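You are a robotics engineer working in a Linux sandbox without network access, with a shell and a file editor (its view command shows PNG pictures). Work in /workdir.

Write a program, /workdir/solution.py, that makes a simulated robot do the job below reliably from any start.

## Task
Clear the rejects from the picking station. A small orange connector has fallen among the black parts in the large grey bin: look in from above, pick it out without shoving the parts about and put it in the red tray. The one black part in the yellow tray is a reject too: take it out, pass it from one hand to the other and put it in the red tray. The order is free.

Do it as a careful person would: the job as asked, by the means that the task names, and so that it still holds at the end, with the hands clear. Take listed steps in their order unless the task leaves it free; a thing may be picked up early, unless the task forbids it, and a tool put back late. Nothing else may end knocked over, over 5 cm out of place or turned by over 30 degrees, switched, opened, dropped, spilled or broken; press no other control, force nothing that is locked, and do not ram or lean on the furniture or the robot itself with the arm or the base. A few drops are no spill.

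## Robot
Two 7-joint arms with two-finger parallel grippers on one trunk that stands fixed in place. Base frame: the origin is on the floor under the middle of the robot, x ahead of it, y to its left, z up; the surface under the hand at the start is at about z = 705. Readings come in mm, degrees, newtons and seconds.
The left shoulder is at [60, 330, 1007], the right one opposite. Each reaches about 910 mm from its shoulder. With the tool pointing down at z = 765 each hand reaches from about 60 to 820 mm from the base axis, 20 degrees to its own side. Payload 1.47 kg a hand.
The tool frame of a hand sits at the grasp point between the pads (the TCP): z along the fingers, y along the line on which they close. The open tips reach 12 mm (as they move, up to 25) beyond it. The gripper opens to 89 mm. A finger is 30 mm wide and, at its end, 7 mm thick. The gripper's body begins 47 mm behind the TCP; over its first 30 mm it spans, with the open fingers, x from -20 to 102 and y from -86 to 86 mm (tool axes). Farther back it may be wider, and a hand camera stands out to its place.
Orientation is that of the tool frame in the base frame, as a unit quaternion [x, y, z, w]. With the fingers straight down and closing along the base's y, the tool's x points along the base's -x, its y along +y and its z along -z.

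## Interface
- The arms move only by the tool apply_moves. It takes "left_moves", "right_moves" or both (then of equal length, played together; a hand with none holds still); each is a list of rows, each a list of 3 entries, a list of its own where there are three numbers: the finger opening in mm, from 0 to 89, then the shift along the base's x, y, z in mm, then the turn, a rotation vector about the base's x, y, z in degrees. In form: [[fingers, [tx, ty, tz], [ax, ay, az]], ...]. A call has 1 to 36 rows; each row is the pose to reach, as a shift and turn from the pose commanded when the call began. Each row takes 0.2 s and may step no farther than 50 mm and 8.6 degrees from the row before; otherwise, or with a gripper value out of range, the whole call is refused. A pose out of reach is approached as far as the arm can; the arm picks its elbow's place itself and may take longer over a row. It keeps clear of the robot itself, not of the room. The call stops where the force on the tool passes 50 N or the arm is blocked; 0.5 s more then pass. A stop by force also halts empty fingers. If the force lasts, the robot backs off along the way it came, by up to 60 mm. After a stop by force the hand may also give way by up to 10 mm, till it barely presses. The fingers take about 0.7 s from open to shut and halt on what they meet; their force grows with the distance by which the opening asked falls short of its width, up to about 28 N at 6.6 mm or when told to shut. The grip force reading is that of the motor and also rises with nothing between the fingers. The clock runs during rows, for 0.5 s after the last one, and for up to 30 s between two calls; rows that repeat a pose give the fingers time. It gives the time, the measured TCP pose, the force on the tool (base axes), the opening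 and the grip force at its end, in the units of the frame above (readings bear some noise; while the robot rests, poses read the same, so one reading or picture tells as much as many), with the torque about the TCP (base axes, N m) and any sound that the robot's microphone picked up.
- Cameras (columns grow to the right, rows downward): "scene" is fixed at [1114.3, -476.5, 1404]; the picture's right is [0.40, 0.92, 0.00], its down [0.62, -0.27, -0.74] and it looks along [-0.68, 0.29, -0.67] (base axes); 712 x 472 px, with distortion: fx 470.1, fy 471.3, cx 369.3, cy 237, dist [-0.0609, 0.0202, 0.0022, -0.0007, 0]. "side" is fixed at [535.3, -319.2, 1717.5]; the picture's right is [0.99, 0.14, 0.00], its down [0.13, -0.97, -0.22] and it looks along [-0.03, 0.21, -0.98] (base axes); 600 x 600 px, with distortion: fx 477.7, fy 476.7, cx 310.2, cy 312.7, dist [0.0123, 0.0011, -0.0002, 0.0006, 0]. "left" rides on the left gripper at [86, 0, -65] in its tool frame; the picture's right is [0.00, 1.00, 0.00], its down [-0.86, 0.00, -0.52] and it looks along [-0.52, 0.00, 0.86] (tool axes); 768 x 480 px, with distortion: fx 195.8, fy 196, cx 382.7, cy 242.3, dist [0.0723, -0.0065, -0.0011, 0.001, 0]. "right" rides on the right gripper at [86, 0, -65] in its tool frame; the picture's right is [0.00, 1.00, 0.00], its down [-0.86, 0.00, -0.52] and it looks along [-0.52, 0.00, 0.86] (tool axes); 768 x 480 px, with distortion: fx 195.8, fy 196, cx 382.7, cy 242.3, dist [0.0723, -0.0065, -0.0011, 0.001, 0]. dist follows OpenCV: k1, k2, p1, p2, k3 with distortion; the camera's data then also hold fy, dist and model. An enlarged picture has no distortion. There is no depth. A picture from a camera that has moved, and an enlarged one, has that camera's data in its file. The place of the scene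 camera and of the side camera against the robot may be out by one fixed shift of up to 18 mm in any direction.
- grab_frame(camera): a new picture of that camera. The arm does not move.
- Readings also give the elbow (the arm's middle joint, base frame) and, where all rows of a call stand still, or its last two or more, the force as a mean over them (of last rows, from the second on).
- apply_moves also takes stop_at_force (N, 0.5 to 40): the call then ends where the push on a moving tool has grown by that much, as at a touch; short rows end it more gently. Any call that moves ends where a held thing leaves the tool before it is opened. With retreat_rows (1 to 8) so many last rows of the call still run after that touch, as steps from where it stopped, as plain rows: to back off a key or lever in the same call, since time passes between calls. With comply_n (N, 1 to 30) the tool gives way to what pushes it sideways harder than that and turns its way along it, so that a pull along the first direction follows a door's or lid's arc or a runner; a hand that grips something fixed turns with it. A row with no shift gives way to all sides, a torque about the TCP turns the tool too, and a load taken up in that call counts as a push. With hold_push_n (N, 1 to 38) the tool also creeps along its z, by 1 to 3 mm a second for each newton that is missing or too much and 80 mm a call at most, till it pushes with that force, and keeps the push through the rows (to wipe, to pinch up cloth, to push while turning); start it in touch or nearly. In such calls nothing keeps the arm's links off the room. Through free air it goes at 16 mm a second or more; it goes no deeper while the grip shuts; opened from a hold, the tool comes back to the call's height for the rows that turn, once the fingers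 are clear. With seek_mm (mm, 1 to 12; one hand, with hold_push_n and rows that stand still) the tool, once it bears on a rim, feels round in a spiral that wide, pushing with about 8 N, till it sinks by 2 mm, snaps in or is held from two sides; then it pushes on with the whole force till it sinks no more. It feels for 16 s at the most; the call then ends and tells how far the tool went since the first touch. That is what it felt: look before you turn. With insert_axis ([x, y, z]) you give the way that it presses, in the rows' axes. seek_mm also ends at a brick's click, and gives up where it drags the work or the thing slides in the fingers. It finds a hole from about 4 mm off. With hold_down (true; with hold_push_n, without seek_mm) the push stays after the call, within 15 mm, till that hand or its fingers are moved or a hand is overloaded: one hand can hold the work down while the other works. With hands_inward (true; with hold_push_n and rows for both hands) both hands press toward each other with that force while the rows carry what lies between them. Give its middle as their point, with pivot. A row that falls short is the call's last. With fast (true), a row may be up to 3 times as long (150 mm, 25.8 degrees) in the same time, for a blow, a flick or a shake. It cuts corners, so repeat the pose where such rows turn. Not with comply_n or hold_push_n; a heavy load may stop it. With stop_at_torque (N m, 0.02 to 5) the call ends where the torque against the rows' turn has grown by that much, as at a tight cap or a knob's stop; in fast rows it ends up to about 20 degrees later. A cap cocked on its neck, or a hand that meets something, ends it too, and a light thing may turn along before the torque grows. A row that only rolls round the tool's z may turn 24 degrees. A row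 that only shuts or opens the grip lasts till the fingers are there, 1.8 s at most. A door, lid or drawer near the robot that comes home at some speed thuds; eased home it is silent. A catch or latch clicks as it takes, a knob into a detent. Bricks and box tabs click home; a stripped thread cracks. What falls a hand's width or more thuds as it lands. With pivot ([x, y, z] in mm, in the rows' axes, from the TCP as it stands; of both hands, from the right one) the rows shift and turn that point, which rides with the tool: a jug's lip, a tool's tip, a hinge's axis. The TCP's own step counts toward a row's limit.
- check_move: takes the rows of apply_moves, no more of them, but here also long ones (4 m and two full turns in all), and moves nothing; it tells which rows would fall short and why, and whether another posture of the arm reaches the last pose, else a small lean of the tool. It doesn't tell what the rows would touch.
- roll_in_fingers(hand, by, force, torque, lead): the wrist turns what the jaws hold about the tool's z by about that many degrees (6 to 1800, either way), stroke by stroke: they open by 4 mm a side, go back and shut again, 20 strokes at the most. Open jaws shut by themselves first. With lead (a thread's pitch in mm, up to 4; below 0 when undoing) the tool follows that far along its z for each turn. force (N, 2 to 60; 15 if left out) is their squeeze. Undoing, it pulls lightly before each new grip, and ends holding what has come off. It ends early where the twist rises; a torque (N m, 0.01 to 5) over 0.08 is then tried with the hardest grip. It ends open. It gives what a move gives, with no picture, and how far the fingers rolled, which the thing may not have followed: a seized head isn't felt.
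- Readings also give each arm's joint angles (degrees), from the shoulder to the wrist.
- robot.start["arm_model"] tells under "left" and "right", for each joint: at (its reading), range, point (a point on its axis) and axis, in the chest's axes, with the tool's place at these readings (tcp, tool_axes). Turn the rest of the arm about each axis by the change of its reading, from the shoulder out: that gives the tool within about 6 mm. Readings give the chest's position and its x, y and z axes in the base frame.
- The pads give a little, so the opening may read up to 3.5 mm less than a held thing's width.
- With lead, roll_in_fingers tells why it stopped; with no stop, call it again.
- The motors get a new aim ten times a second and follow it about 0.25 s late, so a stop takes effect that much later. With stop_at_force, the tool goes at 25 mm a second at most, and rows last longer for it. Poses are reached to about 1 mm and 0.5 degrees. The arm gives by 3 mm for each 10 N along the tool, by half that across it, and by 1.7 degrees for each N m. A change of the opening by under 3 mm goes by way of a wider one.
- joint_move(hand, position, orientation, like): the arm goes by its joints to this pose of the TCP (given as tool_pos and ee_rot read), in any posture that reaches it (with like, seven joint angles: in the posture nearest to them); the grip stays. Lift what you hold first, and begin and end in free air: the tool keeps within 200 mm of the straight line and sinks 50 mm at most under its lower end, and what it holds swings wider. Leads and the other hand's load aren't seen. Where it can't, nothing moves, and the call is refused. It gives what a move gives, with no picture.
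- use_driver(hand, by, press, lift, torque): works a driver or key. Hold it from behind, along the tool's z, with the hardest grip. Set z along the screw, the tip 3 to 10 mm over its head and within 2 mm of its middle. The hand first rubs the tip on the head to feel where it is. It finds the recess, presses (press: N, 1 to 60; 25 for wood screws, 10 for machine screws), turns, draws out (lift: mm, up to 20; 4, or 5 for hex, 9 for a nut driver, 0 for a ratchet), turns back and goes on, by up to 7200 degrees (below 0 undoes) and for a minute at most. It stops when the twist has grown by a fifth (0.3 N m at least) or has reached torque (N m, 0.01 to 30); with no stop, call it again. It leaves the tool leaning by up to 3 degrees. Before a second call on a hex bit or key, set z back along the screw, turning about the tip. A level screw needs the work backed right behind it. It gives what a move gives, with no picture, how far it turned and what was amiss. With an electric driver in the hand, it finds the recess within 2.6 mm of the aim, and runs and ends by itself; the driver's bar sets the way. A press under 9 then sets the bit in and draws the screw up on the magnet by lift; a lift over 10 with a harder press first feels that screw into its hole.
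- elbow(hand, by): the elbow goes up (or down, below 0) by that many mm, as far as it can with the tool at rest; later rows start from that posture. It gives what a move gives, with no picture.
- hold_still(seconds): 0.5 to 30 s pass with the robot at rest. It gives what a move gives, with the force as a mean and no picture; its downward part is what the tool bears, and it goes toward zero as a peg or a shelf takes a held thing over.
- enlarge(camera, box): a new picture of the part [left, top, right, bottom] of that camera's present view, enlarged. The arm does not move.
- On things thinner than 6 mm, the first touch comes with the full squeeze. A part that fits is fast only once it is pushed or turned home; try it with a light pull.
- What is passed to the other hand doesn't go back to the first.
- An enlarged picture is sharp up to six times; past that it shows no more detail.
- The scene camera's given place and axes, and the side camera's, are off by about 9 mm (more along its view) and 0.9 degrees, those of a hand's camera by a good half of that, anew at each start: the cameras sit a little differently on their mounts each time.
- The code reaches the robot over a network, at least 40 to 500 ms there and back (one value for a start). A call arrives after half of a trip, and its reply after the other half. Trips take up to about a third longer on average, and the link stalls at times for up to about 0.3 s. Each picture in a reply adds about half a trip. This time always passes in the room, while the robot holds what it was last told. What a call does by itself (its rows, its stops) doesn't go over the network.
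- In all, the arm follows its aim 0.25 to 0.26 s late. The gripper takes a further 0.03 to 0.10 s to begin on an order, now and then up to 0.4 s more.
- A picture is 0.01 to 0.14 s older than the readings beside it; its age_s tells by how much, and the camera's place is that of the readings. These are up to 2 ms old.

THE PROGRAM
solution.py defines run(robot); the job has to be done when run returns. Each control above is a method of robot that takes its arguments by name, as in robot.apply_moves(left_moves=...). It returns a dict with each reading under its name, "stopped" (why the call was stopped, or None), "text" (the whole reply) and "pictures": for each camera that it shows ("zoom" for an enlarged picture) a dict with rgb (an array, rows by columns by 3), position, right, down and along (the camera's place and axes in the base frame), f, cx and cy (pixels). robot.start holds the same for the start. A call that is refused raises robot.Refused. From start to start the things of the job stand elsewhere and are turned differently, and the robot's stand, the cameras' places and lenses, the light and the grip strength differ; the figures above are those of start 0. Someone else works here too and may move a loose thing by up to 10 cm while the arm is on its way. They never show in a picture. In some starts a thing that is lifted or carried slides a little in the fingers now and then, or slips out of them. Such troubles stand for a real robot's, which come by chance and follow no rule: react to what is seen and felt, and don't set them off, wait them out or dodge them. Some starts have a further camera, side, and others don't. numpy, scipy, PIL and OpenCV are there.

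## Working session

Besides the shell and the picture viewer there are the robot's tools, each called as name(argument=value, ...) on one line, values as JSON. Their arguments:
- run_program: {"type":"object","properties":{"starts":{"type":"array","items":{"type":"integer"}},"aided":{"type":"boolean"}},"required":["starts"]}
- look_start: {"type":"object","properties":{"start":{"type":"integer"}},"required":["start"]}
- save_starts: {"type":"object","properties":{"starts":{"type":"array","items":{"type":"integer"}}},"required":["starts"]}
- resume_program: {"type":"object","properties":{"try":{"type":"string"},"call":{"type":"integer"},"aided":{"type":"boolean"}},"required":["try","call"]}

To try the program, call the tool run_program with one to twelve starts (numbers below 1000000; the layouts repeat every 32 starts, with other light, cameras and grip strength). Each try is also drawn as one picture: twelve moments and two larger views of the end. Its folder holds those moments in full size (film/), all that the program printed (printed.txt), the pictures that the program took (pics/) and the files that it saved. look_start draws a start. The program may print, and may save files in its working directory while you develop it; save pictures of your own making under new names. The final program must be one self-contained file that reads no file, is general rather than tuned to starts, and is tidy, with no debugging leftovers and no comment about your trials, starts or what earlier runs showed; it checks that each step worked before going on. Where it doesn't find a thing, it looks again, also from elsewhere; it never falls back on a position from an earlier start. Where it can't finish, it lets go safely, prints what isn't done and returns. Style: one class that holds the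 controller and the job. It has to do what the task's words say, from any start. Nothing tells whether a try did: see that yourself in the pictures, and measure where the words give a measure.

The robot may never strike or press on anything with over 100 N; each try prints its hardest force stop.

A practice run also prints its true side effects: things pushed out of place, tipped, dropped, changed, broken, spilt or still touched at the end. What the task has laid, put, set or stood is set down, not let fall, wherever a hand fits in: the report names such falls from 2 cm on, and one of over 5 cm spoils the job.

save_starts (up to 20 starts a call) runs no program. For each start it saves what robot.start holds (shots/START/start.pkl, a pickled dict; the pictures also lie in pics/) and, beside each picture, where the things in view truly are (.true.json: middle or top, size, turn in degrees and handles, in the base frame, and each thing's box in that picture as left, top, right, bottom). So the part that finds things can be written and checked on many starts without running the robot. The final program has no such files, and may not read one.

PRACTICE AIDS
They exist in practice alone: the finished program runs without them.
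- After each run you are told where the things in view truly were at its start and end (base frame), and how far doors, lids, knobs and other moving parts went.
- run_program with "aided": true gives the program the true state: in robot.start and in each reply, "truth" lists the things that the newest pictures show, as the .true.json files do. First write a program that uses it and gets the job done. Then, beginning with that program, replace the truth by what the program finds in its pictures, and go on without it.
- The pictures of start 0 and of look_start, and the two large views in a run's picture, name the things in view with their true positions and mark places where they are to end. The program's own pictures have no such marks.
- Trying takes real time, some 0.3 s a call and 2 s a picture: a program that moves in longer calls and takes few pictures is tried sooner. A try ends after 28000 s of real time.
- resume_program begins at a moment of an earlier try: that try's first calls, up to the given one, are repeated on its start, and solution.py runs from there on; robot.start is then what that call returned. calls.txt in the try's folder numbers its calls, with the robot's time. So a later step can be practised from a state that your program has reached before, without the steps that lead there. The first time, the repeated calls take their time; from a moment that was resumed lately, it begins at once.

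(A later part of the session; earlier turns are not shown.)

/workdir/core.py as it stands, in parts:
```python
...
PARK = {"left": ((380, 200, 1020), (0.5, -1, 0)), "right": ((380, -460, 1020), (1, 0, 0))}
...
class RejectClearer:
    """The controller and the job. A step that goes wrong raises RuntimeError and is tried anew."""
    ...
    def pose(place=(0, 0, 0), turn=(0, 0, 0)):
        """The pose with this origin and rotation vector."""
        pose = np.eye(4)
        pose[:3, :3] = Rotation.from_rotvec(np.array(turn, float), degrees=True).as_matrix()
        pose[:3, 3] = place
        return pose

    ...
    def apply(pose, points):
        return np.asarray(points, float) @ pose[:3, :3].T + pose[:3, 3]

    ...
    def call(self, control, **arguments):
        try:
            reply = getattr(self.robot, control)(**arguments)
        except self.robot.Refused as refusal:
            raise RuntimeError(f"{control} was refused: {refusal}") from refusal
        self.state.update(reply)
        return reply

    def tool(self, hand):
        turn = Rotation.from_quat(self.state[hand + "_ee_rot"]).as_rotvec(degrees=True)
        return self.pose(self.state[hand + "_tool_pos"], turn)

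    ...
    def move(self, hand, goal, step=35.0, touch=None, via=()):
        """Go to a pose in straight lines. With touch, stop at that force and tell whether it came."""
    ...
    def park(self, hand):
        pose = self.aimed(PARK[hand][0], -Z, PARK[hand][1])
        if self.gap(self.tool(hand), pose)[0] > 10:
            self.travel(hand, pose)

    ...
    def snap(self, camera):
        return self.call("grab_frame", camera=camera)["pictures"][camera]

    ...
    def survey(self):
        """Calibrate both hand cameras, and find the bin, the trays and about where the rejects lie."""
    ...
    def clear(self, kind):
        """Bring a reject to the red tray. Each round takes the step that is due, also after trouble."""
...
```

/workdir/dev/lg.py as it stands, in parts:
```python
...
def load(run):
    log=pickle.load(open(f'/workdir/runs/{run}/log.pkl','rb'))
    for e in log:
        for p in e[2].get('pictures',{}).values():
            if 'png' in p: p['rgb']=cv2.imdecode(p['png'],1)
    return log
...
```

run_program(starts=[23,70409,81931])

```text
start 23: the program ran to its end; ended at 168 s after 64 calls; force stops 0; side effects: none; picture: runs/016_start23/film.png
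truly, at the start (base frame, mm): orange connector middle [864.0, -195.0, 817.0], turned 49.0 degrees; red tray middle [385.0, -289.0, 722.0], turned -101.0 degrees; cracked plastic part middle [500.0, 10.0, 729.0], turned -90.0 degrees; yellow tray middle [500.0, 10.0, 722.0], turned -90.0 degrees; black plastic part middle [550.0, -440.0, 729.0], turned -20.0 degrees; black plastic part middle [552.0, -348.0, 729.0], turned -70.0 degrees; blue tray middle [590.0, -395.0, 722.0], turned -90.0 degrees; black plastic part middle [626.0, -350.0, 729.0], turned 30.0 degrees; parts scale middle [360.0, -551.0, 714.0], turned -90.0 degrees; black plastic part middle [756.0, -376.0, 771.0], turned -130.0 degrees; black plastic part middle [750.0, -463.0, 743.0], turned -66.0 degrees; black plastic part middle [744.0, -322.0, 750.0], turned -93.0 degrees; black plastic part middle [797.0, -412.0, 777.0], turned 116.0 degrees; black plastic part middle [767.0, -7.0, 765.0], turned -100.0 degrees; black plastic part middle [803.0, -472.0, 768.0], turned 60.0 degrees; black plastic part middle [757.0, -371.0, 731.0], turned 51.0 degrees
truly, at the end (base frame, mm): orange connector middle [422.0, -286.0, 724.0], turned -106.0 degrees; red tray middle [385.0, -289.0, 722.0], turned -101.0 degrees; cracked plastic part middle [360.0, -287.0, 729.0], turned -31.0 degrees; parts scale middle [360.0, -551.0, 714.0], turned -90.0 degrees; black plastic part middle [550.0, -440.0, 729.0], turned -20.0 degrees; parts scale tare button middle [274.0, -606.0, 724.0], slid to -0.0 (shut 0.0, open 2.0); black plastic part middle [552.0, -348.0, 729.0], turned -70.0 degrees; blue tray middle [590.0, -395.0, 722.0], turned -90.0 degrees; yellow tray middle [500.0, 10.0, 722.0], turned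 -90.0 degrees; black plastic part middle [626.0, -350.0, 729.0], turned 30.0 degrees; tester air valve middle [539.0, 470.0, 758.0], turned to 0.0 degrees (shut 0.0, open 90.0); red power switch middle [550.0, -757.0, 770.0], turned to 90.0 degrees (shut 0.0, open 90.0)
truly, parts that move: yellow test button slides from 0 (shut) to 4 (open) mm: -0 at the start, -0 to -0 on the way, -0 at the end; tester air valve turns from 0 (shut) to 90 (open) degrees: 0 at the start, 0 to 0 on the way, 0 at the end; parts scale tare button slides from 0 (shut) to 2 (open) mm: -0 at the start, -0 to -0 on the way, -0 at the end; red power switch turns from 0 (shut) to 90 (open) degrees: 90 at the start, 90 to 90 on the way, 90 at the end
The connector lies in the red tray.
The part lies in the red tray.

start 70409: the program ran to its end; ended at 165 s after 74 calls; force stops 0; side effects: none; picture: runs/016_start70409/film.png
truly, at the start (base frame, mm): orange connector middle [864.0, -245.0, 817.0], turned 49.0 degrees; red tray middle [573.0, -229.0, 722.0], turned -84.0 degrees; cracked plastic part middle [500.0, -40.0, 729.0], turned -90.0 degrees; black plastic part middle [552.0, -398.0, 729.0], turned -70.0 degrees; yellow tray middle [500.0, -40.0, 722.0], turned -90.0 degrees; black plastic part middle [550.0, -490.0, 729.0], turned -20.0 degrees; yellow test button middle [535.0, 335.0, 752.0], slid to -0.0 (shut 0.0, open 4.0); black plastic part middle [626.0, -400.0, 729.0], turned 30.0 degrees; blue tray middle [590.0, -445.0, 722.0], turned -90.0 degrees; parts scale middle [360.0, -601.0, 714.0], turned -90.0 degrees; tester air valve middle [539.0, 420.0, 758.0], turned to 0.0 degrees (shut 0.0, open 90.0); black plastic part middle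 [744.0, -372.0, 750.0], turned -93.0 degrees
truly, at the end (base frame, mm): orange connector middle [581.0, -192.0, 724.0], turned -169.0 degrees; red tray middle [573.0, -229.0, 722.0], turned -84.0 degrees; cracked plastic part middle [579.0, -257.0, 729.0], turned 36.0 degrees; parts scale middle [360.0, -601.0, 714.0], turned -90.0 degrees; black plastic part middle [550.0, -490.0, 729.0], turned -20.0 degrees; black plastic part middle [552.0, -398.0, 729.0], turned -70.0 degrees; parts scale tare button middle [274.0, -656.0, 724.0], slid to -0.0 (shut 0.0, open 2.0); blue tray middle [590.0, -445.0, 722.0], turned -90.0 degrees; black plastic part middle [626.0, -400.0, 729.0], turned 30.0 degrees; yellow tray middle [500.0, -40.0, 722.0], turned -90.0 degrees
truly, parts that move: yellow test button slides from 0 (shut) to 4 (open) mm: -0 at the start, -0 to -0 on the way, -0 at the end; tester air valve turns from 0 (shut) to 90 (open) degrees: 0 at the start, 0 to 0 on the way, 0 at the end; parts scale tare button slides from 0 (shut) to 2 (open) mm: -0 at the start, -0 to -0 on the way, -0 at the end
Trouble: the part has moved.
The connector lies in the red tray.
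The part lies in the red tray.

start 81931: the program ran to its end; ended at 163 s after 64 calls; force stops 0; side effects: none; picture: runs/016_start81931/film.png
truly, at the start (base frame, mm): orange connector middle [864.0, -245.0, 817.0], turned 49.0 degrees; red tray middle [318.0, -278.0, 722.0], turned -177.0 degrees; cracked plastic part middle [500.0, -40.0, 729.0], turned -90.0 degrees; black plastic part middle [552.0, -398.0, 729.0], turned -70.0 degrees; black plastic part middle [550.0, -490.0, 729.0], turned -20.0 degrees; black plastic part middle [626.0, -400.0, 729.0], turned 30.0 degrees; blue tray middle [590.0, -445.0, 722.0], turned -90.0 degrees; parts scale middle [360.0, -601.0, 714.0], turned -90.0 degrees; yellow tray middle [500.0, -40.0, 722.0], turned -90.0 degrees; black plastic part middle [756.0, -426.0, 771.0], turned -130.0 degrees; black plastic part middle [744.0, -372.0, 750.0], turned -93.0 degrees; black plastic part middle [786.0, -375.0, 774.0], turned 128.0 degrees; black plastic part middle [750.0, -513.0, 743.0], turned -66.0 degrees; black plastic part middle [797.0, -462.0, 777.0], turned 116.0 degrees; black plastic part middle [757.0, -421.0, 731.0], turned 51.0 degrees; black plastic part middle [770.0, -277.0, 783.0], turned 126.0 degrees
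truly, at the end (base frame, mm): orange connector middle [285.0, -286.0, 724.0], turned 89.0 degrees; red tray middle [318.0, -278.0, 722.0], turned -177.0 degrees; cracked plastic part middle [347.0, -276.0, 729.0], turned -36.0 degrees; parts scale middle [360.0, -601.0, 714.0], turned -90.0 degrees; yellow test button middle [535.0, 335.0, 752.0], slid to -0.0 (shut 0.0, open 4.0); black plastic part middle [550.0, -490.0, 729.0], turned -20.0 degrees; black plastic part middle [552.0, -398.0, 729.0], turned -70.0 degrees; parts scale tare button middle [274.0, -656.0, 724.0], slid to -0.0 (shut 0.0, open 2.0); blue tray middle [590.0, -445.0, 722.0], turned -90.0 degrees; tester air valve middle [539.0, 420.0, 758.0], turned to 0.0 degrees (shut 0.0, open 90.0); black plastic part middle [626.0, -400.0, 729.0], turned 30.0 degrees; yellow tray middle [500.0, -40.0, 722.0], turned -90.0 degrees
truly, parts that move: yellow test button slides from 0 (shut) to 4 (open) mm: -0 at the start, -0 to -0 on the way, -0 at the end; tester air valve turns from 0 (shut) to 90 (open) degrees: 0 at the start, 0 to 0 on the way, 0 at the end; parts scale tare button slides from 0 (shut) to 2 (open) mm: -0 at the start, -0 to -0 on the way, -0 at the end
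The connector lies in the red tray.
The part lies in the red tray.
```

```bash
cd /workdir && cmp core.py solution.py && cp core.py dev/core_v7.py && python3 - <<'EOF'
import pickle
s=pickle.load(open('/workdir/runs/013_start107/log.pkl','rb'))[0][2]
extra={k:s[k] for k in ('arm_model','chest position')}
open('/workdir/solution.py','w').write(open('/workdir/core.py').read()+f'''

# ---- practice only: go on from a resumed moment with the part
def run(robot):
    class R:
        Refused = robot.Refused
        start = {{**{extra!r}, **robot.start}}
        def __getattr__(s, n): return getattr(robot, n)
    job = RejectClearer(R())
    R.start.update(job.call("hold_still", seconds=0.5))
    job.move("left", job.pose(120 * Z) @ job.tool("left"))
    R.start["pictures"] = {{h: job.snap(h) for h in PARK}}
    job.survey()
    job.delivered = ["connector"]
    plan = job.plan_grasp
    def said(hand, thing):
        g = plan(hand, thing)
        print("seen", thing.pose[:3, 3].round(1), thing.pose[:3, 2].round(2), "width", g.width, "opening", g.opening, "room", round(g.room, 1))
        return g
    job.plan_grasp = said
    job.last_seen["part"] = job.apply(job.trays["yellow"], 30 * Z) + [40, 40, 0]
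    job.clear("part")
    job.park("right")
    print(job.delivered, job.passed)
''')
EOF
python3 -c "import solution"; sed -n 38,44p runs/015_start81931/calls.txt; sed -n 38,42p runs/015_start70409/calls.txt
```

```text
38 92.2 s apply_moves
39 92.5 s grab_frame
40 97.8 s apply_moves
41 98.1 s grab_frame
42 101.0 s apply_moves
43 102.6 s apply_moves
44 102.9 s grab_frame
38 83.9 s grab_frame
39 86.1 s apply_moves
40 86.1 s grab_frame
41 88.7 s apply_moves
42 88.8 s grab_frame
```

resume_program(try="015_start70409", call=42, aided=false)

```text
start 70409: the program ran to its end; ended at 224 s after 61 calls; force stops 0; side effects: none; picture: runs/017_start70409/film.png
truly, at the start (base frame, mm): orange connector middle [864.0, -245.0, 817.0], turned 49.0 degrees; red tray middle [573.0, -229.0, 722.0], turned -84.0 degrees; cracked plastic part middle [500.0, -40.0, 729.0], turned -90.0 degrees; black plastic part middle [552.0, -398.0, 729.0], turned -70.0 degrees; yellow tray middle [500.0, -40.0, 722.0], turned -90.0 degrees; black plastic part middle [550.0, -490.0, 729.0], turned -20.0 degrees; yellow test button middle [535.0, 335.0, 752.0], slid to -0.0 (shut 0.0, open 4.0); black plastic part middle [626.0, -400.0, 729.0], turned 30.0 degrees; blue tray middle [590.0, -445.0, 722.0], turned -90.0 degrees; parts scale middle [360.0, -601.0, 714.0], turned -90.0 degrees; tester air valve middle [539.0, 420.0, 758.0], turned to 0.0 degrees (shut 0.0, open 90.0); black plastic part middle [744.0, -372.0, 750.0], turned -93.0 degrees
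truly, at the end (base frame, mm): orange connector middle [580.0, -192.0, 724.0], turned -169.0 degrees; red tray middle [574.0, -229.0, 722.0], turned -83.0 degrees; cracked plastic part middle [579.0, -259.0, 729.0], turned 57.0 degrees; parts scale middle [360.0, -601.0, 714.0], turned -90.0 degrees; black plastic part middle [550.0, -490.0, 729.0], turned -20.0 degrees; yellow test button middle [535.0, 335.0, 752.0], slid to -0.0 (shut 0.0, open 4.0); black plastic part middle [552.0, -398.0, 729.0], turned -70.0 degrees; parts scale tare button middle [274.0, -656.0, 724.0], slid to -0.0 (shut 0.0, open 2.0); blue tray middle [590.0, -445.0, 722.0], turned -90.0 degrees; tester air valve middle [539.0, 420.0, 758.0], turned to 0.0 degrees (shut 0.0, open 90.0); black plastic part middle [626.0, -400.0, 729.0], turned 30.0 degrees; yellow tray middle [500.0, -40.0, 722.0], turned -90.0 degrees
truly, parts that move: yellow test button slides from 0 (shut) to 4 (open) mm: -0 at the start, -0 to -0 on the way, -0 at the end; tester air valve turns from 0 (shut) to 90 (open) degrees: 0 at the start, 0 to 0 on the way, 0 at the end; parts scale tare button slides from 0 (shut) to 2 (open) mm: -0 at the start, -0 to -0 on the way, -0 at the end
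seen [ 5.437e+02 -6.000e-01  7.387e+02] [-0.04 -0.03  1.  ] width 6.0 opening 22.0 room 12.6
seen [518.4 -21.6 734.9] [0.   0.02 1.  ] width 60.0 opening 76.0 room 15.6
['connector', 'part'] True
```

resume_program(try="014_start23", call=41, aided=false)

```text
start 23: the program ran to its end; ended at 273 s after 73 calls; force stops 0; side effects: none; picture: runs/018_start23/film.png
truly, at the start (base frame, mm): orange connector middle [864.0, -195.0, 817.0], turned 49.0 degrees; red tray middle [385.0, -289.0, 722.0], turned -101.0 degrees; cracked plastic part middle [500.0, 10.0, 729.0], turned -90.0 degrees; yellow tray middle [500.0, 10.0, 722.0], turned -90.0 degrees; black plastic part middle [550.0, -440.0, 729.0], turned -20.0 degrees; black plastic part middle [552.0, -348.0, 729.0], turned -70.0 degrees; blue tray middle [590.0, -395.0, 722.0], turned -90.0 degrees; black plastic part middle [626.0, -350.0, 729.0], turned 30.0 degrees; parts scale middle [360.0, -551.0, 714.0], turned -90.0 degrees; black plastic part middle [756.0, -376.0, 771.0], turned -130.0 degrees; black plastic part middle [750.0, -463.0, 743.0], turned -66.0 degrees; black plastic part middle [744.0, -322.0, 750.0], turned -93.0 degrees; black plastic part middle [797.0, -412.0, 777.0], turned 116.0 degrees; black plastic part middle [767.0, -7.0, 765.0], turned -100.0 degrees; black plastic part middle [803.0, -472.0, 768.0], turned 60.0 degrees; black plastic part middle [757.0, -371.0, 731.0], turned 51.0 degrees
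truly, at the end (base frame, mm): orange connector middle [421.0, -292.0, 724.0], turned -105.0 degrees; red tray middle [385.0, -289.0, 722.0], turned -101.0 degrees; cracked plastic part middle [355.0, -286.0, 729.0], turned -36.0 degrees; parts scale middle [360.0, -551.0, 714.0], turned -90.0 degrees; black plastic part middle [550.0, -440.0, 729.0], turned -20.0 degrees; parts scale tare button middle [274.0, -606.0, 724.0], slid to -0.0 (shut 0.0, open 2.0); black plastic part middle [552.0, -348.0, 729.0], turned -70.0 degrees; yellow test button middle [535.0, 385.0, 752.0], slid to -0.0 (shut 0.0, open 4.0); blue tray middle [590.0, -395.0, 722.0], turned -90.0 degrees; yellow tray middle [500.0, 10.0, 722.0], turned -90.0 degrees; black plastic part middle [626.0, -350.0, 729.0], turned 30.0 degrees; tester air valve middle [539.0, 470.0, 758.0], turned to 0.0 degrees (shut 0.0, open 90.0); red power switch middle [550.0, -757.0, 770.0], turned to 90.0 degrees (shut 0.0, open 90.0)
truly, parts that move: yellow test button slides from 0 (shut) to 4 (open) mm: -0 at the start, -0 to -0 on the way, -0 at the end; tester air valve turns from 0 (shut) to 90 (open) degrees: 0 at the start, 0 to 0 on the way, 0 at the end; parts scale tare button slides from 0 (shut) to 2 (open) mm: -0 at the start, -0 to -0 on the way, -0 at the end; red power switch turns from 0 (shut) to 90 (open) degrees: 90 at the start, 90 to 90 on the way, 90 at the end
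seen [531.1  47.9 735.2] [-0.05 -0.01  1.  ] width 60.0 opening 70.0 room 2.5
Trouble: the fingers met something beside the part.
seen [531.8  48.4 737.6] [-0.12 -0.08  0.99] width 6.0 opening 22.0 room 13.5
seen [507.1  24.4 734.6] [0.02 0.06 1.  ] width 60.0 opening 76.0 room 19.1
['connector', 'part'] True
```

```bash
cd /workdir && cp core.py solution.py && cmp core.py solution.py && python3 -c "import solution; print('ok')" && wc -l solution.py && tail -30 solution.py
```

```text
ok
1038 solution.py
            elif not self.held["left"]:
                self.attempt(self.pick, kind)
            elif not self.attempt(self.hand_over) and self.held["left"]:
                self.attempt(self.place, "left", "yellow")
        self.attempt(self.let_go, times=2)

    def attempt(self, step, *arguments, times=1):
        """Try a step till it works, so many times at the most, and tell whether it did."""
        for _ in range(times):
            try:
                step(*arguments)
                return True
            except (RuntimeError, ValueError, cv2.error) as trouble:
                print(f"Trouble: {trouble}.")
        return False

    def run(self):
        """Do the job. The second pass takes up whatever the first left undone."""
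        if self.attempt(self.survey, times=2):
            for kind in REJECTS * 2:
                self.clear(kind)
            for hand in PARK:
                self.attempt(self.park, hand, times=2)
        for kind in REJECTS:
            print(f"The {kind} lies in the red tray." if kind in self.delivered
                  else f"Not done: the {kind} has not been set down in the red tray.")


def run(robot):
    RejectClearer(robot).run()
```

```bash
cd /workdir && sed -n 1,380p solution.py
```

```text
"""Clear the rejects from the picking station.

The hand cameras find the bin, the trays and both rejects. The right hand lifts the connector out of the bin.
The left hand takes the part from the yellow tray and passes it to the right. Both are set down in the red tray
by touch.

Lengths are in mm, angles in degrees, forces in N. Poses are 4 x 4 matrices in the base frame.
"""
import itertools
from types import SimpleNamespace

import cv2
import numpy as np
from scipy.ndimage import map_coordinates
from scipy.optimize import least_squares, minimize
from scipy.spatial.transform import Rotation

X, Y, Z = np.eye(3)

# The robot.
OPEN, SHUT = 89.0, 0.0
CAMERA_PLACE = np.array([86.0, 0.0, -65.0])
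CAMERA_AXES = np.array([[0, 1, 0], [-0.856, 0, -0.5171], [-0.5171, 0, 0.856]])
UPPER_ARM, FOREARM, WRIST_OFFSET, WRIST_TO_TCP = 297.7, 351.2, 76.0, 247.0
MIN_REACH, MAX_REACH, MIN_BEND, MAX_ROLL = 190.0, 643.0, 18.0, 145.0

# Sizes of the things at the station.
TABLE = 705.0
TRAY_HALF, TRAY_HEIGHT, TRAY_WALL, TRAY_FLOOR = 80.0, 35.0, 3.5, 4.0
BIN_HALF, BIN_LENGTH, BIN_HEIGHT = 273.0, 600.0, 240.0
CONNECTOR_WIDTH, FLANGE_WIDTH, RIB_WIDTH, PART_LENGTH = 30.0, 60.0, 6.0, 46.0
HUES = {"red": (-15, 7.5), "connector": (7.5, 29), "yellow": (31, 66), "blue": (-160, -115)}

# Where to look into the bin. Its frame starts under the middle of the near rim, with x pointing in.
HEAP = (150.0, 0.0, 100.0)

# Where each hand waits, and the side that its camera is on there.
PARK = {"left": ((380, 200, 1020), (0.5, -1, 0)), "right": ((380, -460, 1020), (1, 0, 0))}

OTHER = {"left": "right", "right": "left"}
HOVER = 55.0
REJECTS = ("connector", "part")
ROUNDS = 10


class RejectClearer:
    """The controller and the job. A step that goes wrong raises RuntimeError and is tried anew."""

    def __init__(self, robot):
        self.robot = robot
        self.state = dict(robot.start)
        self.opening = {"left": OPEN, "right": OPEN}
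        self.mount = {"left": np.zeros(3), "right": np.zeros(3)}
        self.held = {"left": None, "right": None}
        self.shapes = {kind: self.shape(kind) for kind in ("part", *HUES)}
        self.bin = None
        self.trays = {}
        self.last_seen = {}
        self.failed_grasps = []
        self.passed = False
        self.delivered = []

    # ---------------------------------------------------------------- geometry

    @staticmethod
    def unit(vector):
        return vector / max(np.linalg.norm(vector), 1e-9)

    @staticmethod
    def pose(place=(0, 0, 0), turn=(0, 0, 0)):
        """The pose with this origin and rotation vector."""
        pose = np.eye(4)
        pose[:3, :3] = Rotation.from_rotvec(np.array(turn, float), degrees=True).as_matrix()
        pose[:3, 3] = place
        return pose

    def aimed(self, place, along, camera_side):
        """The tool pose whose fingers point along one direction, with the camera toward another."""
        pose, along = self.pose(place), self.unit(np.array(along, float))
        across = self.unit(np.cross(along, camera_side))
        pose[:3, :3] = np.c_[np.cross(across, along), across, along]
        return pose

    @staticmethod
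    def apply(pose, points):
        return np.asarray(points, float) @ pose[:3, :3].T + pose[:3, 3]

    @staticmethod
    def gap(a, b):
        """The distance and the angle between two poses."""
        turn = Rotation.from_matrix(a[:3, :3].T @ b[:3, :3]).magnitude()
        return np.linalg.norm(a[:3, 3] - b[:3, 3]), np.degrees(turn)

    @staticmethod
    def grid(*axes):
        return np.array(list(itertools.product(*axes)), float)

    def shape(self, kind):
        """Points whose convex hull is the thing.

        The origin is the middle of the connector's orange body (x along it), of the part's flange
        (z toward its rib) or of a tray's underside.
        """
        def ring(radius, height, count):
            angles = np.linspace(0, 2 * np.pi, count, endpoint=False)
            return np.c_[radius * np.cos(angles), radius * np.sin(angles), np.full(count, height)]

        if kind == "part":
            return np.r_[ring(29.5, 3.5, 32), ring(30.3, 0, 32), ring(29.5, -3.5, 32),
                         ring(21, -26, 24), self.grid((-23, 23), (-3, 3), (14,))]
        if kind == "connector":
            ball = [self.unit(v) for v in self.grid(*[(-1, 0, 1)] * 3) if v.any()]
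            corners = self.grid((-25, 25), (-10, 10), (-10, 10))
            return (corners[:, None] + 5 * np.array(ball)).reshape(-1, 3)
        long, short = (100 if kind == "blue" else TRAY_HALF) - 10, TRAY_HALF - 10
        corners = self.grid((-long, long), (-short, short), (0, TRAY_HEIGHT))
        return (corners[:, None] + ring(10, 0, 16)).reshape(-1, 3)

    def bulk(self, kind):
        """Balls (x, y, z, radius) round the thing; the connector's dark end may be on either side."""
        if kind == "part":
            return np.pad(self.shapes[kind][::2], ((0, 0), (0, 1)), constant_values=1)
        return self.grid(np.linspace(-50, 50, 9), (-10, 10), (-10, 10), (5,))

    # ---------------------------------------------------------------- reach and clearance

    @staticmethod
    def tip(opening):
        """How far the finger tips reach beyond the TCP."""
        return float(np.interp(opening, (0, 30, 45, 60, 75, 89), (25, 24.3, 23, 20.7, 17, 12)))

    def posture(self, hand, tool):
        """The elbow-up arm at a tool pose: its stretch, wrist bend and roll (joints 6, 7), elbow and wrist."""
        model = self.robot.start["arm_model"][hand]
        shoulder = np.add(model["point"][0], self.robot.start["chest position"])
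        along, hub = tool[:3, 2], self.apply(tool, -WRIST_TO_TCP * Z)
        forearm = hub - shoulder - 300 * Z
        for _ in range(4):
            outward = self.unit(forearm - along * (forearm @ along))
            wrist = hub - WRIST_OFFSET * outward
            stretch, line = np.linalg.norm(wrist - shoulder), self.unit(wrist - shoulder)
            foot = (stretch ** 2 + UPPER_ARM ** 2 - FOREARM ** 2) / (2 * stretch)
            up = self.unit(Z - line * line[2])
            elbow = shoulder + foot * line + np.sqrt(max(UPPER_ARM ** 2 - foot ** 2, 0)) * up
            forearm = wrist - elbow - 77.5 * up
        roll = np.degrees(np.arctan2(np.cross(outward, tool[:3, 0]) @ along, outward @ tool[:3, 0]))
        bend = np.degrees(np.arctan2(forearm @ outward, forearm @ along))
        return SimpleNamespace(stretch=stretch, bend=bend, roll=roll, elbow=elbow, wrist=wrist)

    def hand_balls(self, hand, opening):
        """Balls (x, y, z, radius) in the tool frame that cover the hand and what it holds."""
        tip, half = self.tip(opening), opening / 2
        side = np.r_[self.grid((-11.5, 0, 11.5), (half + 3.5,), tip - np.arange(3.5, 40, 8), (3.5,)),
                     self.grid((0,), (half + 6,), (tip - 20, tip - 30), (6,)),
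                     [[0, half + 12, tip - 54, 16], [0, half + 27, -60, 16], [0, 58, -85, 16],
                      [0, 25, -68, 22], [0, 15, -100, 36]]]
        middle = [[0, 0, -68, 22], [-42, 0, -92, 24], [-42, 0, -118, 24], [92, 0, -76, 28],
                  [65, 0, -115, 15], *([0, 0, -depth, 43] for depth in (140, 180, 220, 255))]
        balls = np.r_[side, side * [1, -1, 1, 1], middle]
        if self.held[hand]:
            load = self.bulk(self.held[hand].kind)
            balls = np.r_[balls, np.c_[self.apply(self.held[hand].pose, load[:, :3]), load[:, 3]]]
        return balls

    def obstacles(self):
        """Boxes (base-to-box transform, low corner, high corner): bin, frame posts, tray walls."""
        boxes = []
        if self.bin is not None:
            top, half, inverse = BIN_HEIGHT + 6, BIN_HALF, np.linalg.inv(self.bin)
            boxes += [(inverse, low, high) for low, high in (
                ((-14, -half - 18, 0), (18, half + 18, top)),
                ((0, half - 32, 0), (BIN_LENGTH, half + 18, top)),
                ((0, -half - 18, 0), (BIN_LENGTH, 32 - half, top)),
                ((-142, half + 88, 0), (BIN_LENGTH, half + 900, 1500)),
                ((-218, half + 92, 0), (0, half + 500, 80)),
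                ((70, -half - 230, 0), (400, -half - 105, 1500)))]
        for colour, tray in self.trays.items():
            outer, inverse = self.shapes[colour].max(0), np.linalg.inv(tray)
            for axis, sign in itertools.product((0, 1), (-1, 1)):
                low, high = outer * [-1, -1, 0], outer.copy()
                low[axis], high[axis] = sorted(sign * (outer[axis] - np.array([0, TRAY_WALL])))
                boxes.append((inverse, low, high))
        return boxes

    def clearance(self, hand, tools, opening, litter=()):
        """The least room that the hand, its load and the forearm have at these tool poses."""
        local, balls = self.hand_balls(hand, opening), []
        for tool in tools:
            arm = self.posture(hand, tool)
            if arm.stretch > MAX_REACH:
                return MAX_REACH - arm.stretch - 50
            balls += [np.c_[self.apply(tool, local[:, :3]), local[:, 3]],
                      np.c_[np.linspace(arm.wrist, arm.elbow, 6), np.full(6, 50)]]
        centres, radii = np.concatenate(balls)[:, :3], np.concatenate(balls)[:, 3]
        room = (centres[:, 2] - radii - TABLE)[radii > 14].min()
        for inverse, low, high in self.obstacles():
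            inside = self.apply(inverse, centres)
            beyond = np.maximum(low - inside, inside - high)
            distance = np.linalg.norm(np.maximum(beyond, 0), axis=1) + np.minimum(beyond.max(1), 0)
            room = min(room, (distance - radii).min())
        if len(litter):
            room = min(room, (np.linalg.norm(centres[:, None] - litter, axis=2) - radii[:, None]).min())
        return room

    def strain(self, hand, tool):
        """A cost for poses near the arm's limits, or with a straight wrist, where small moves spin its joints."""
        arm = self.posture(hand, tool)
        return (abs(arm.roll) / 40 + max(abs(arm.roll) - MAX_ROLL, 0) * 10 + max(MIN_BEND - arm.bend, 0) / 2
                + max(arm.stretch - MAX_REACH + 12, 0) / 2 + max(MIN_REACH - arm.stretch, 0) / 6)

    def in_bin(self, point):
        x, y, _ = self.apply(np.linalg.inv(self.bin), point)
        return 0 < x < BIN_LENGTH and abs(y) < BIN_HALF

    def on_table(self, point):
        """Tell whether a point lies over the free table in front of the bin, away from the frame and the devices."""
        x, y, _ = self.apply(np.linalg.inv(self.bin), point)
        return -500 < x < 0 and -BIN_HALF - 70 < y < BIN_HALF + (260 if x < -240 else 80)

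    def tray_under(self, point):
        """The colour of the tray that a point lies in or over, or None."""
        for colour, tray in self.trays.items():
            if np.all(np.abs(self.apply(np.linalg.inv(tray), point)[:2]) < self.shapes[colour].max(0)[:2]):
                return colour
        return None

    # ---------------------------------------------------------------- motion

    def call(self, control, **arguments):
        try:
            reply = getattr(self.robot, control)(**arguments)
        except self.robot.Refused as refusal:
            raise RuntimeError(f"{control} was refused: {refusal}") from refusal
        self.state.update(reply)
        return reply

    def tool(self, hand):
        turn = Rotation.from_quat(self.state[hand + "_ee_rot"]).as_rotvec(degrees=True)
        return self.pose(self.state[hand + "_tool_pos"], turn)

    def width(self, hand):
        return self.state[hand + "_grip_width"]

    def path(self, hand, start, goal, step):
        """Poses from start to goal, eased at both ends, rolling the wrist the way that it can go."""
        axis = np.cross(start[:3, 2], goal[:3, 2])
        swing = self.unit(axis) * np.degrees(np.arctan2(np.linalg.norm(axis), start[:3, 2] @ goal[:3, 2]))
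        rest = (self.pose(turn=swing) @ start)[:3, :3].T @ goal[:3, :3]
        roll = np.degrees(np.arctan2(rest[1, 0], rest[0, 0]))
        wanted = self.posture(hand, goal).roll - self.posture(hand, start).roll
        if np.allclose(start, self.tool(hand)):
            wanted = self.posture(hand, goal).roll - self.wrist_roll(hand)
        roll += 360 * round((wanted - roll) / 360)
        shift = goal[:3, 3] - start[:3, 3]
        count = max(np.linalg.norm(shift) / step, np.hypot(roll, np.linalg.norm(swing)) / 8, 1)
        speeds = np.r_[0.3, 0.7, np.ones(max(int(np.ceil(count)) - 2, 0)), 0.7, 0.3]
        poses = []
        for share in np.cumsum(speeds) / speeds.sum():
            pose = self.pose(turn=swing * share) @ start @ self.pose(turn=roll * share * Z)
            pose[:3, 3] = start[:3, 3] + shift * share
            poses.append(pose)
        return poses

    def route(self, hand, stations, step):
        return [pose for a, b in zip(stations, stations[1:]) for pose in self.path(hand, a, b, step)]

    def wrist_roll(self, hand):
        """The reading of joint 7, counted about the tool's z."""
        model = self.robot.start["arm_model"][hand]
        return self.state[hand + "_joint angles"][6] * np.sign(np.dot(model["axis"][6], model["tool_axes"][2]))

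    def rows(self, hand, origin, poses):
        """Poses as the argument of apply_moves."""
        turns = [Rotation.from_matrix(pose[:3, :3] @ origin[:3, :3].T) for pose in poses]
        return {hand + "_moves": [[self.opening[hand], (pose - origin)[:3, 3].tolist(),
                                   turn.as_rotvec(degrees=True).tolist()] for pose, turn in zip(poses, turns)]}

    def move(self, hand, goal, step=35.0, touch=None, via=()):
        """Go to a pose in straight lines. With touch, stop at that force and tell whether it came."""
        origin = self.tool(hand)
        poses = self.route(hand, [origin, *via, goal], step) + [goal] * 2
        options = {"stop_at_force": touch} if touch else {}
        while poses:
            count = 36 if max(self.gap(origin, pose)[1] for pose in poses) < 150 else 20
            leg, poses = poses[:count], poses[count:]
            stopped = self.call("apply_moves", **self.rows(hand, origin, leg), **options)["stopped"]
            self.check_loads()
            if stopped and touch and "force" in stopped:
                return True
            if stopped:
                raise RuntimeError(f"the {hand} arm was stopped: {stopped}")
            origin = leg[-1]
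        distance, angle = self.gap(self.tool(hand), goal)
        if distance > 8 or angle > 4:
            raise RuntimeError(f"the {hand} hand fell short by {distance:.0f} mm and {angle:.0f} degrees")
        return False

    def grip(self, hand, opening):
        """Set the finger opening and give the width that the fingers reach."""
        self.opening[hand] = float(np.clip(opening, SHUT, OPEN))
        self.call("apply_moves", **self.rows(hand, np.eye(4), [np.eye(4)] * 3))
        return self.width(hand)

    def check_loads(self):
        """Keep track of where held things are, and notice when the fingers have lost one."""
        for hand, load in self.held.items():
            if load is None:
                continue
            self.last_seen[load.kind] = (self.tool(hand) @ load.pose)[:3, 3]
            if self.width(hand) < load.width / 2:
                self.held[hand] = None
                raise RuntimeError(f"the {load.kind} slipped out of the {hand} hand")

    def over_bin(self, point, sideways=0.0):
        """A tool pose above the rim from which the hand camera looks straight down near the point."""
        x, y, _ = self.apply(np.linalg.inv(self.bin), point)
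        place = [np.clip(x - 75, 40, 90), np.clip(y + sideways, 90 - BIN_HALF, BIN_HALF - 90), BIN_HEIGHT + 65]
        return self.bin @ self.aimed(place, [0.5, 0, -0.866], X)

    def travel(self, hand, goal):
        """Go to a pose by the shortest of a few routes that keeps clear of the bin and the posts."""
        start, opening = self.tool(hand), self.width(hand)

        def ways_out(tool):
            place = tool[:3, 3]
            if self.in_bin(place):
                x, y, _ = self.apply(np.linalg.inv(self.bin), place)
                y = np.clip(y, 110 - BIN_HALF, BIN_HALF - 110)
                high, front = (self.bin @ self.aimed([ahead, y, BIN_HEIGHT + 110], [0.64, 0, -0.77], X)
                               for ahead in (np.clip(x, 70, 135), -100))
                return [[], [tool @ self.pose(-120 * Z)], [tool @ self.pose(-120 * Z), front], [high], [high, front]]
            raised = self.pose(max(TABLE + BIN_HEIGHT + 110 - place[2], 0) * Z) @ tool
            back = self.pose(min(self.bin[0, 3] - 300 - place[0], 0) * X)
            return [[], [self.pose(HOVER * Z) @ tool], [back @ self.pose(20 * Z) @ tool], [raised], [back @ raised]]

        routes = [[start, *out, *back[::-1], goal] for out in ways_out(start) for back in ways_out(goal)]
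        routes.sort(key=lambda route: sum(self.gap(a, b)[0] + 30 for a, b in zip(route, route[1:])))
        rooms = []
        while len(rooms) < len(routes) and max(rooms, default=0) < 20:
            rooms.append(self.clearance(hand, self.route(hand, routes[len(rooms)], 20), opening))
        if max(rooms) < min(5, self.clearance(hand, [start, goal], opening) - 2):
            raise RuntimeError(f"the {hand} hand has no clear way")
        best = next(route for route, room in zip(routes, rooms) if room >= min(20, max(rooms) - 2))
        self.move(hand, goal, via=best[1:-1])

    def park(self, hand):
        pose = self.aimed(PARK[hand][0], -Z, PARK[hand][1])
        if self.gap(self.tool(hand), pose)[0] > 10:
            self.travel(hand, pose)

    # ---------------------------------------------------------------- pictures

    def develop(self, camera, picture):
        """A picture as a view: doubled in size, free of distortion and colour cast."""
        rgb = picture["rgb"].astype(np.float32) / 255
        high, low = rgb.max(2), rgb.min(2)
        grey = rgb[(high > 0.2) & (high < 0.9) & (high - low < 0.3 * high)]
        if len(grey) > 1000:
            rgb /= np.median(grey / grey.mean(1, keepdims=True), axis=0)
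        f, cx, cy = picture["f"], picture["cx"], picture["cy"]
        lens = np.array([[f, 0, cx], [0, picture.get("fy", f), cy], [0, 0, 1]])
        ideal = np.array([[2 * f, 0, 2 * cx], [0, 2 * f, 2 * cy], [0, 0, 1]])
        rows, columns = rgb.shape[:2]
        u, v = cv2.initUndistortRectifyMap(lens, np.array(picture.get("dist", np.zeros(5)), float), None,
                                           ideal, (2 * columns, 2 * rows), cv2.CV_32FC1)
        rgb = np.maximum(cv2.remap(rgb, u, v, cv2.INTER_CUBIC, borderMode=cv2.BORDER_REPLICATE), 0)
        hue, saturation, value = cv2.split(cv2.cvtColor(cv2.GaussianBlur(rgb, (0, 0), 1), cv2.COLOR_RGB2HSV))
        view = SimpleNamespace(
            camera=camera, hue=(hue + 180) % 360 - 180, saturation=saturation, value=value,
            f=2 * f, centre=ideal[:2, 2], axes=np.array([picture[k] for k in ("right", "down", "along")], float),
            place=np.array(picture["position"], float),
            clear=((u > 1) & (u < columns - 2) & (v > 1) & (v < rows - 2)).astype(np.uint8))
        if camera in self.mount:
            view.tool = np.eye(4)
            view.tool[:3, :3] = view.axes.T @ CAMERA_AXES
            view.tool[:3, 3] = view.place - view.tool[:3, :3] @ CAMERA_PLACE
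            view.place = view.place + self.mount[camera] @ view.axes
            self.mask_hand(view)
        return view
```

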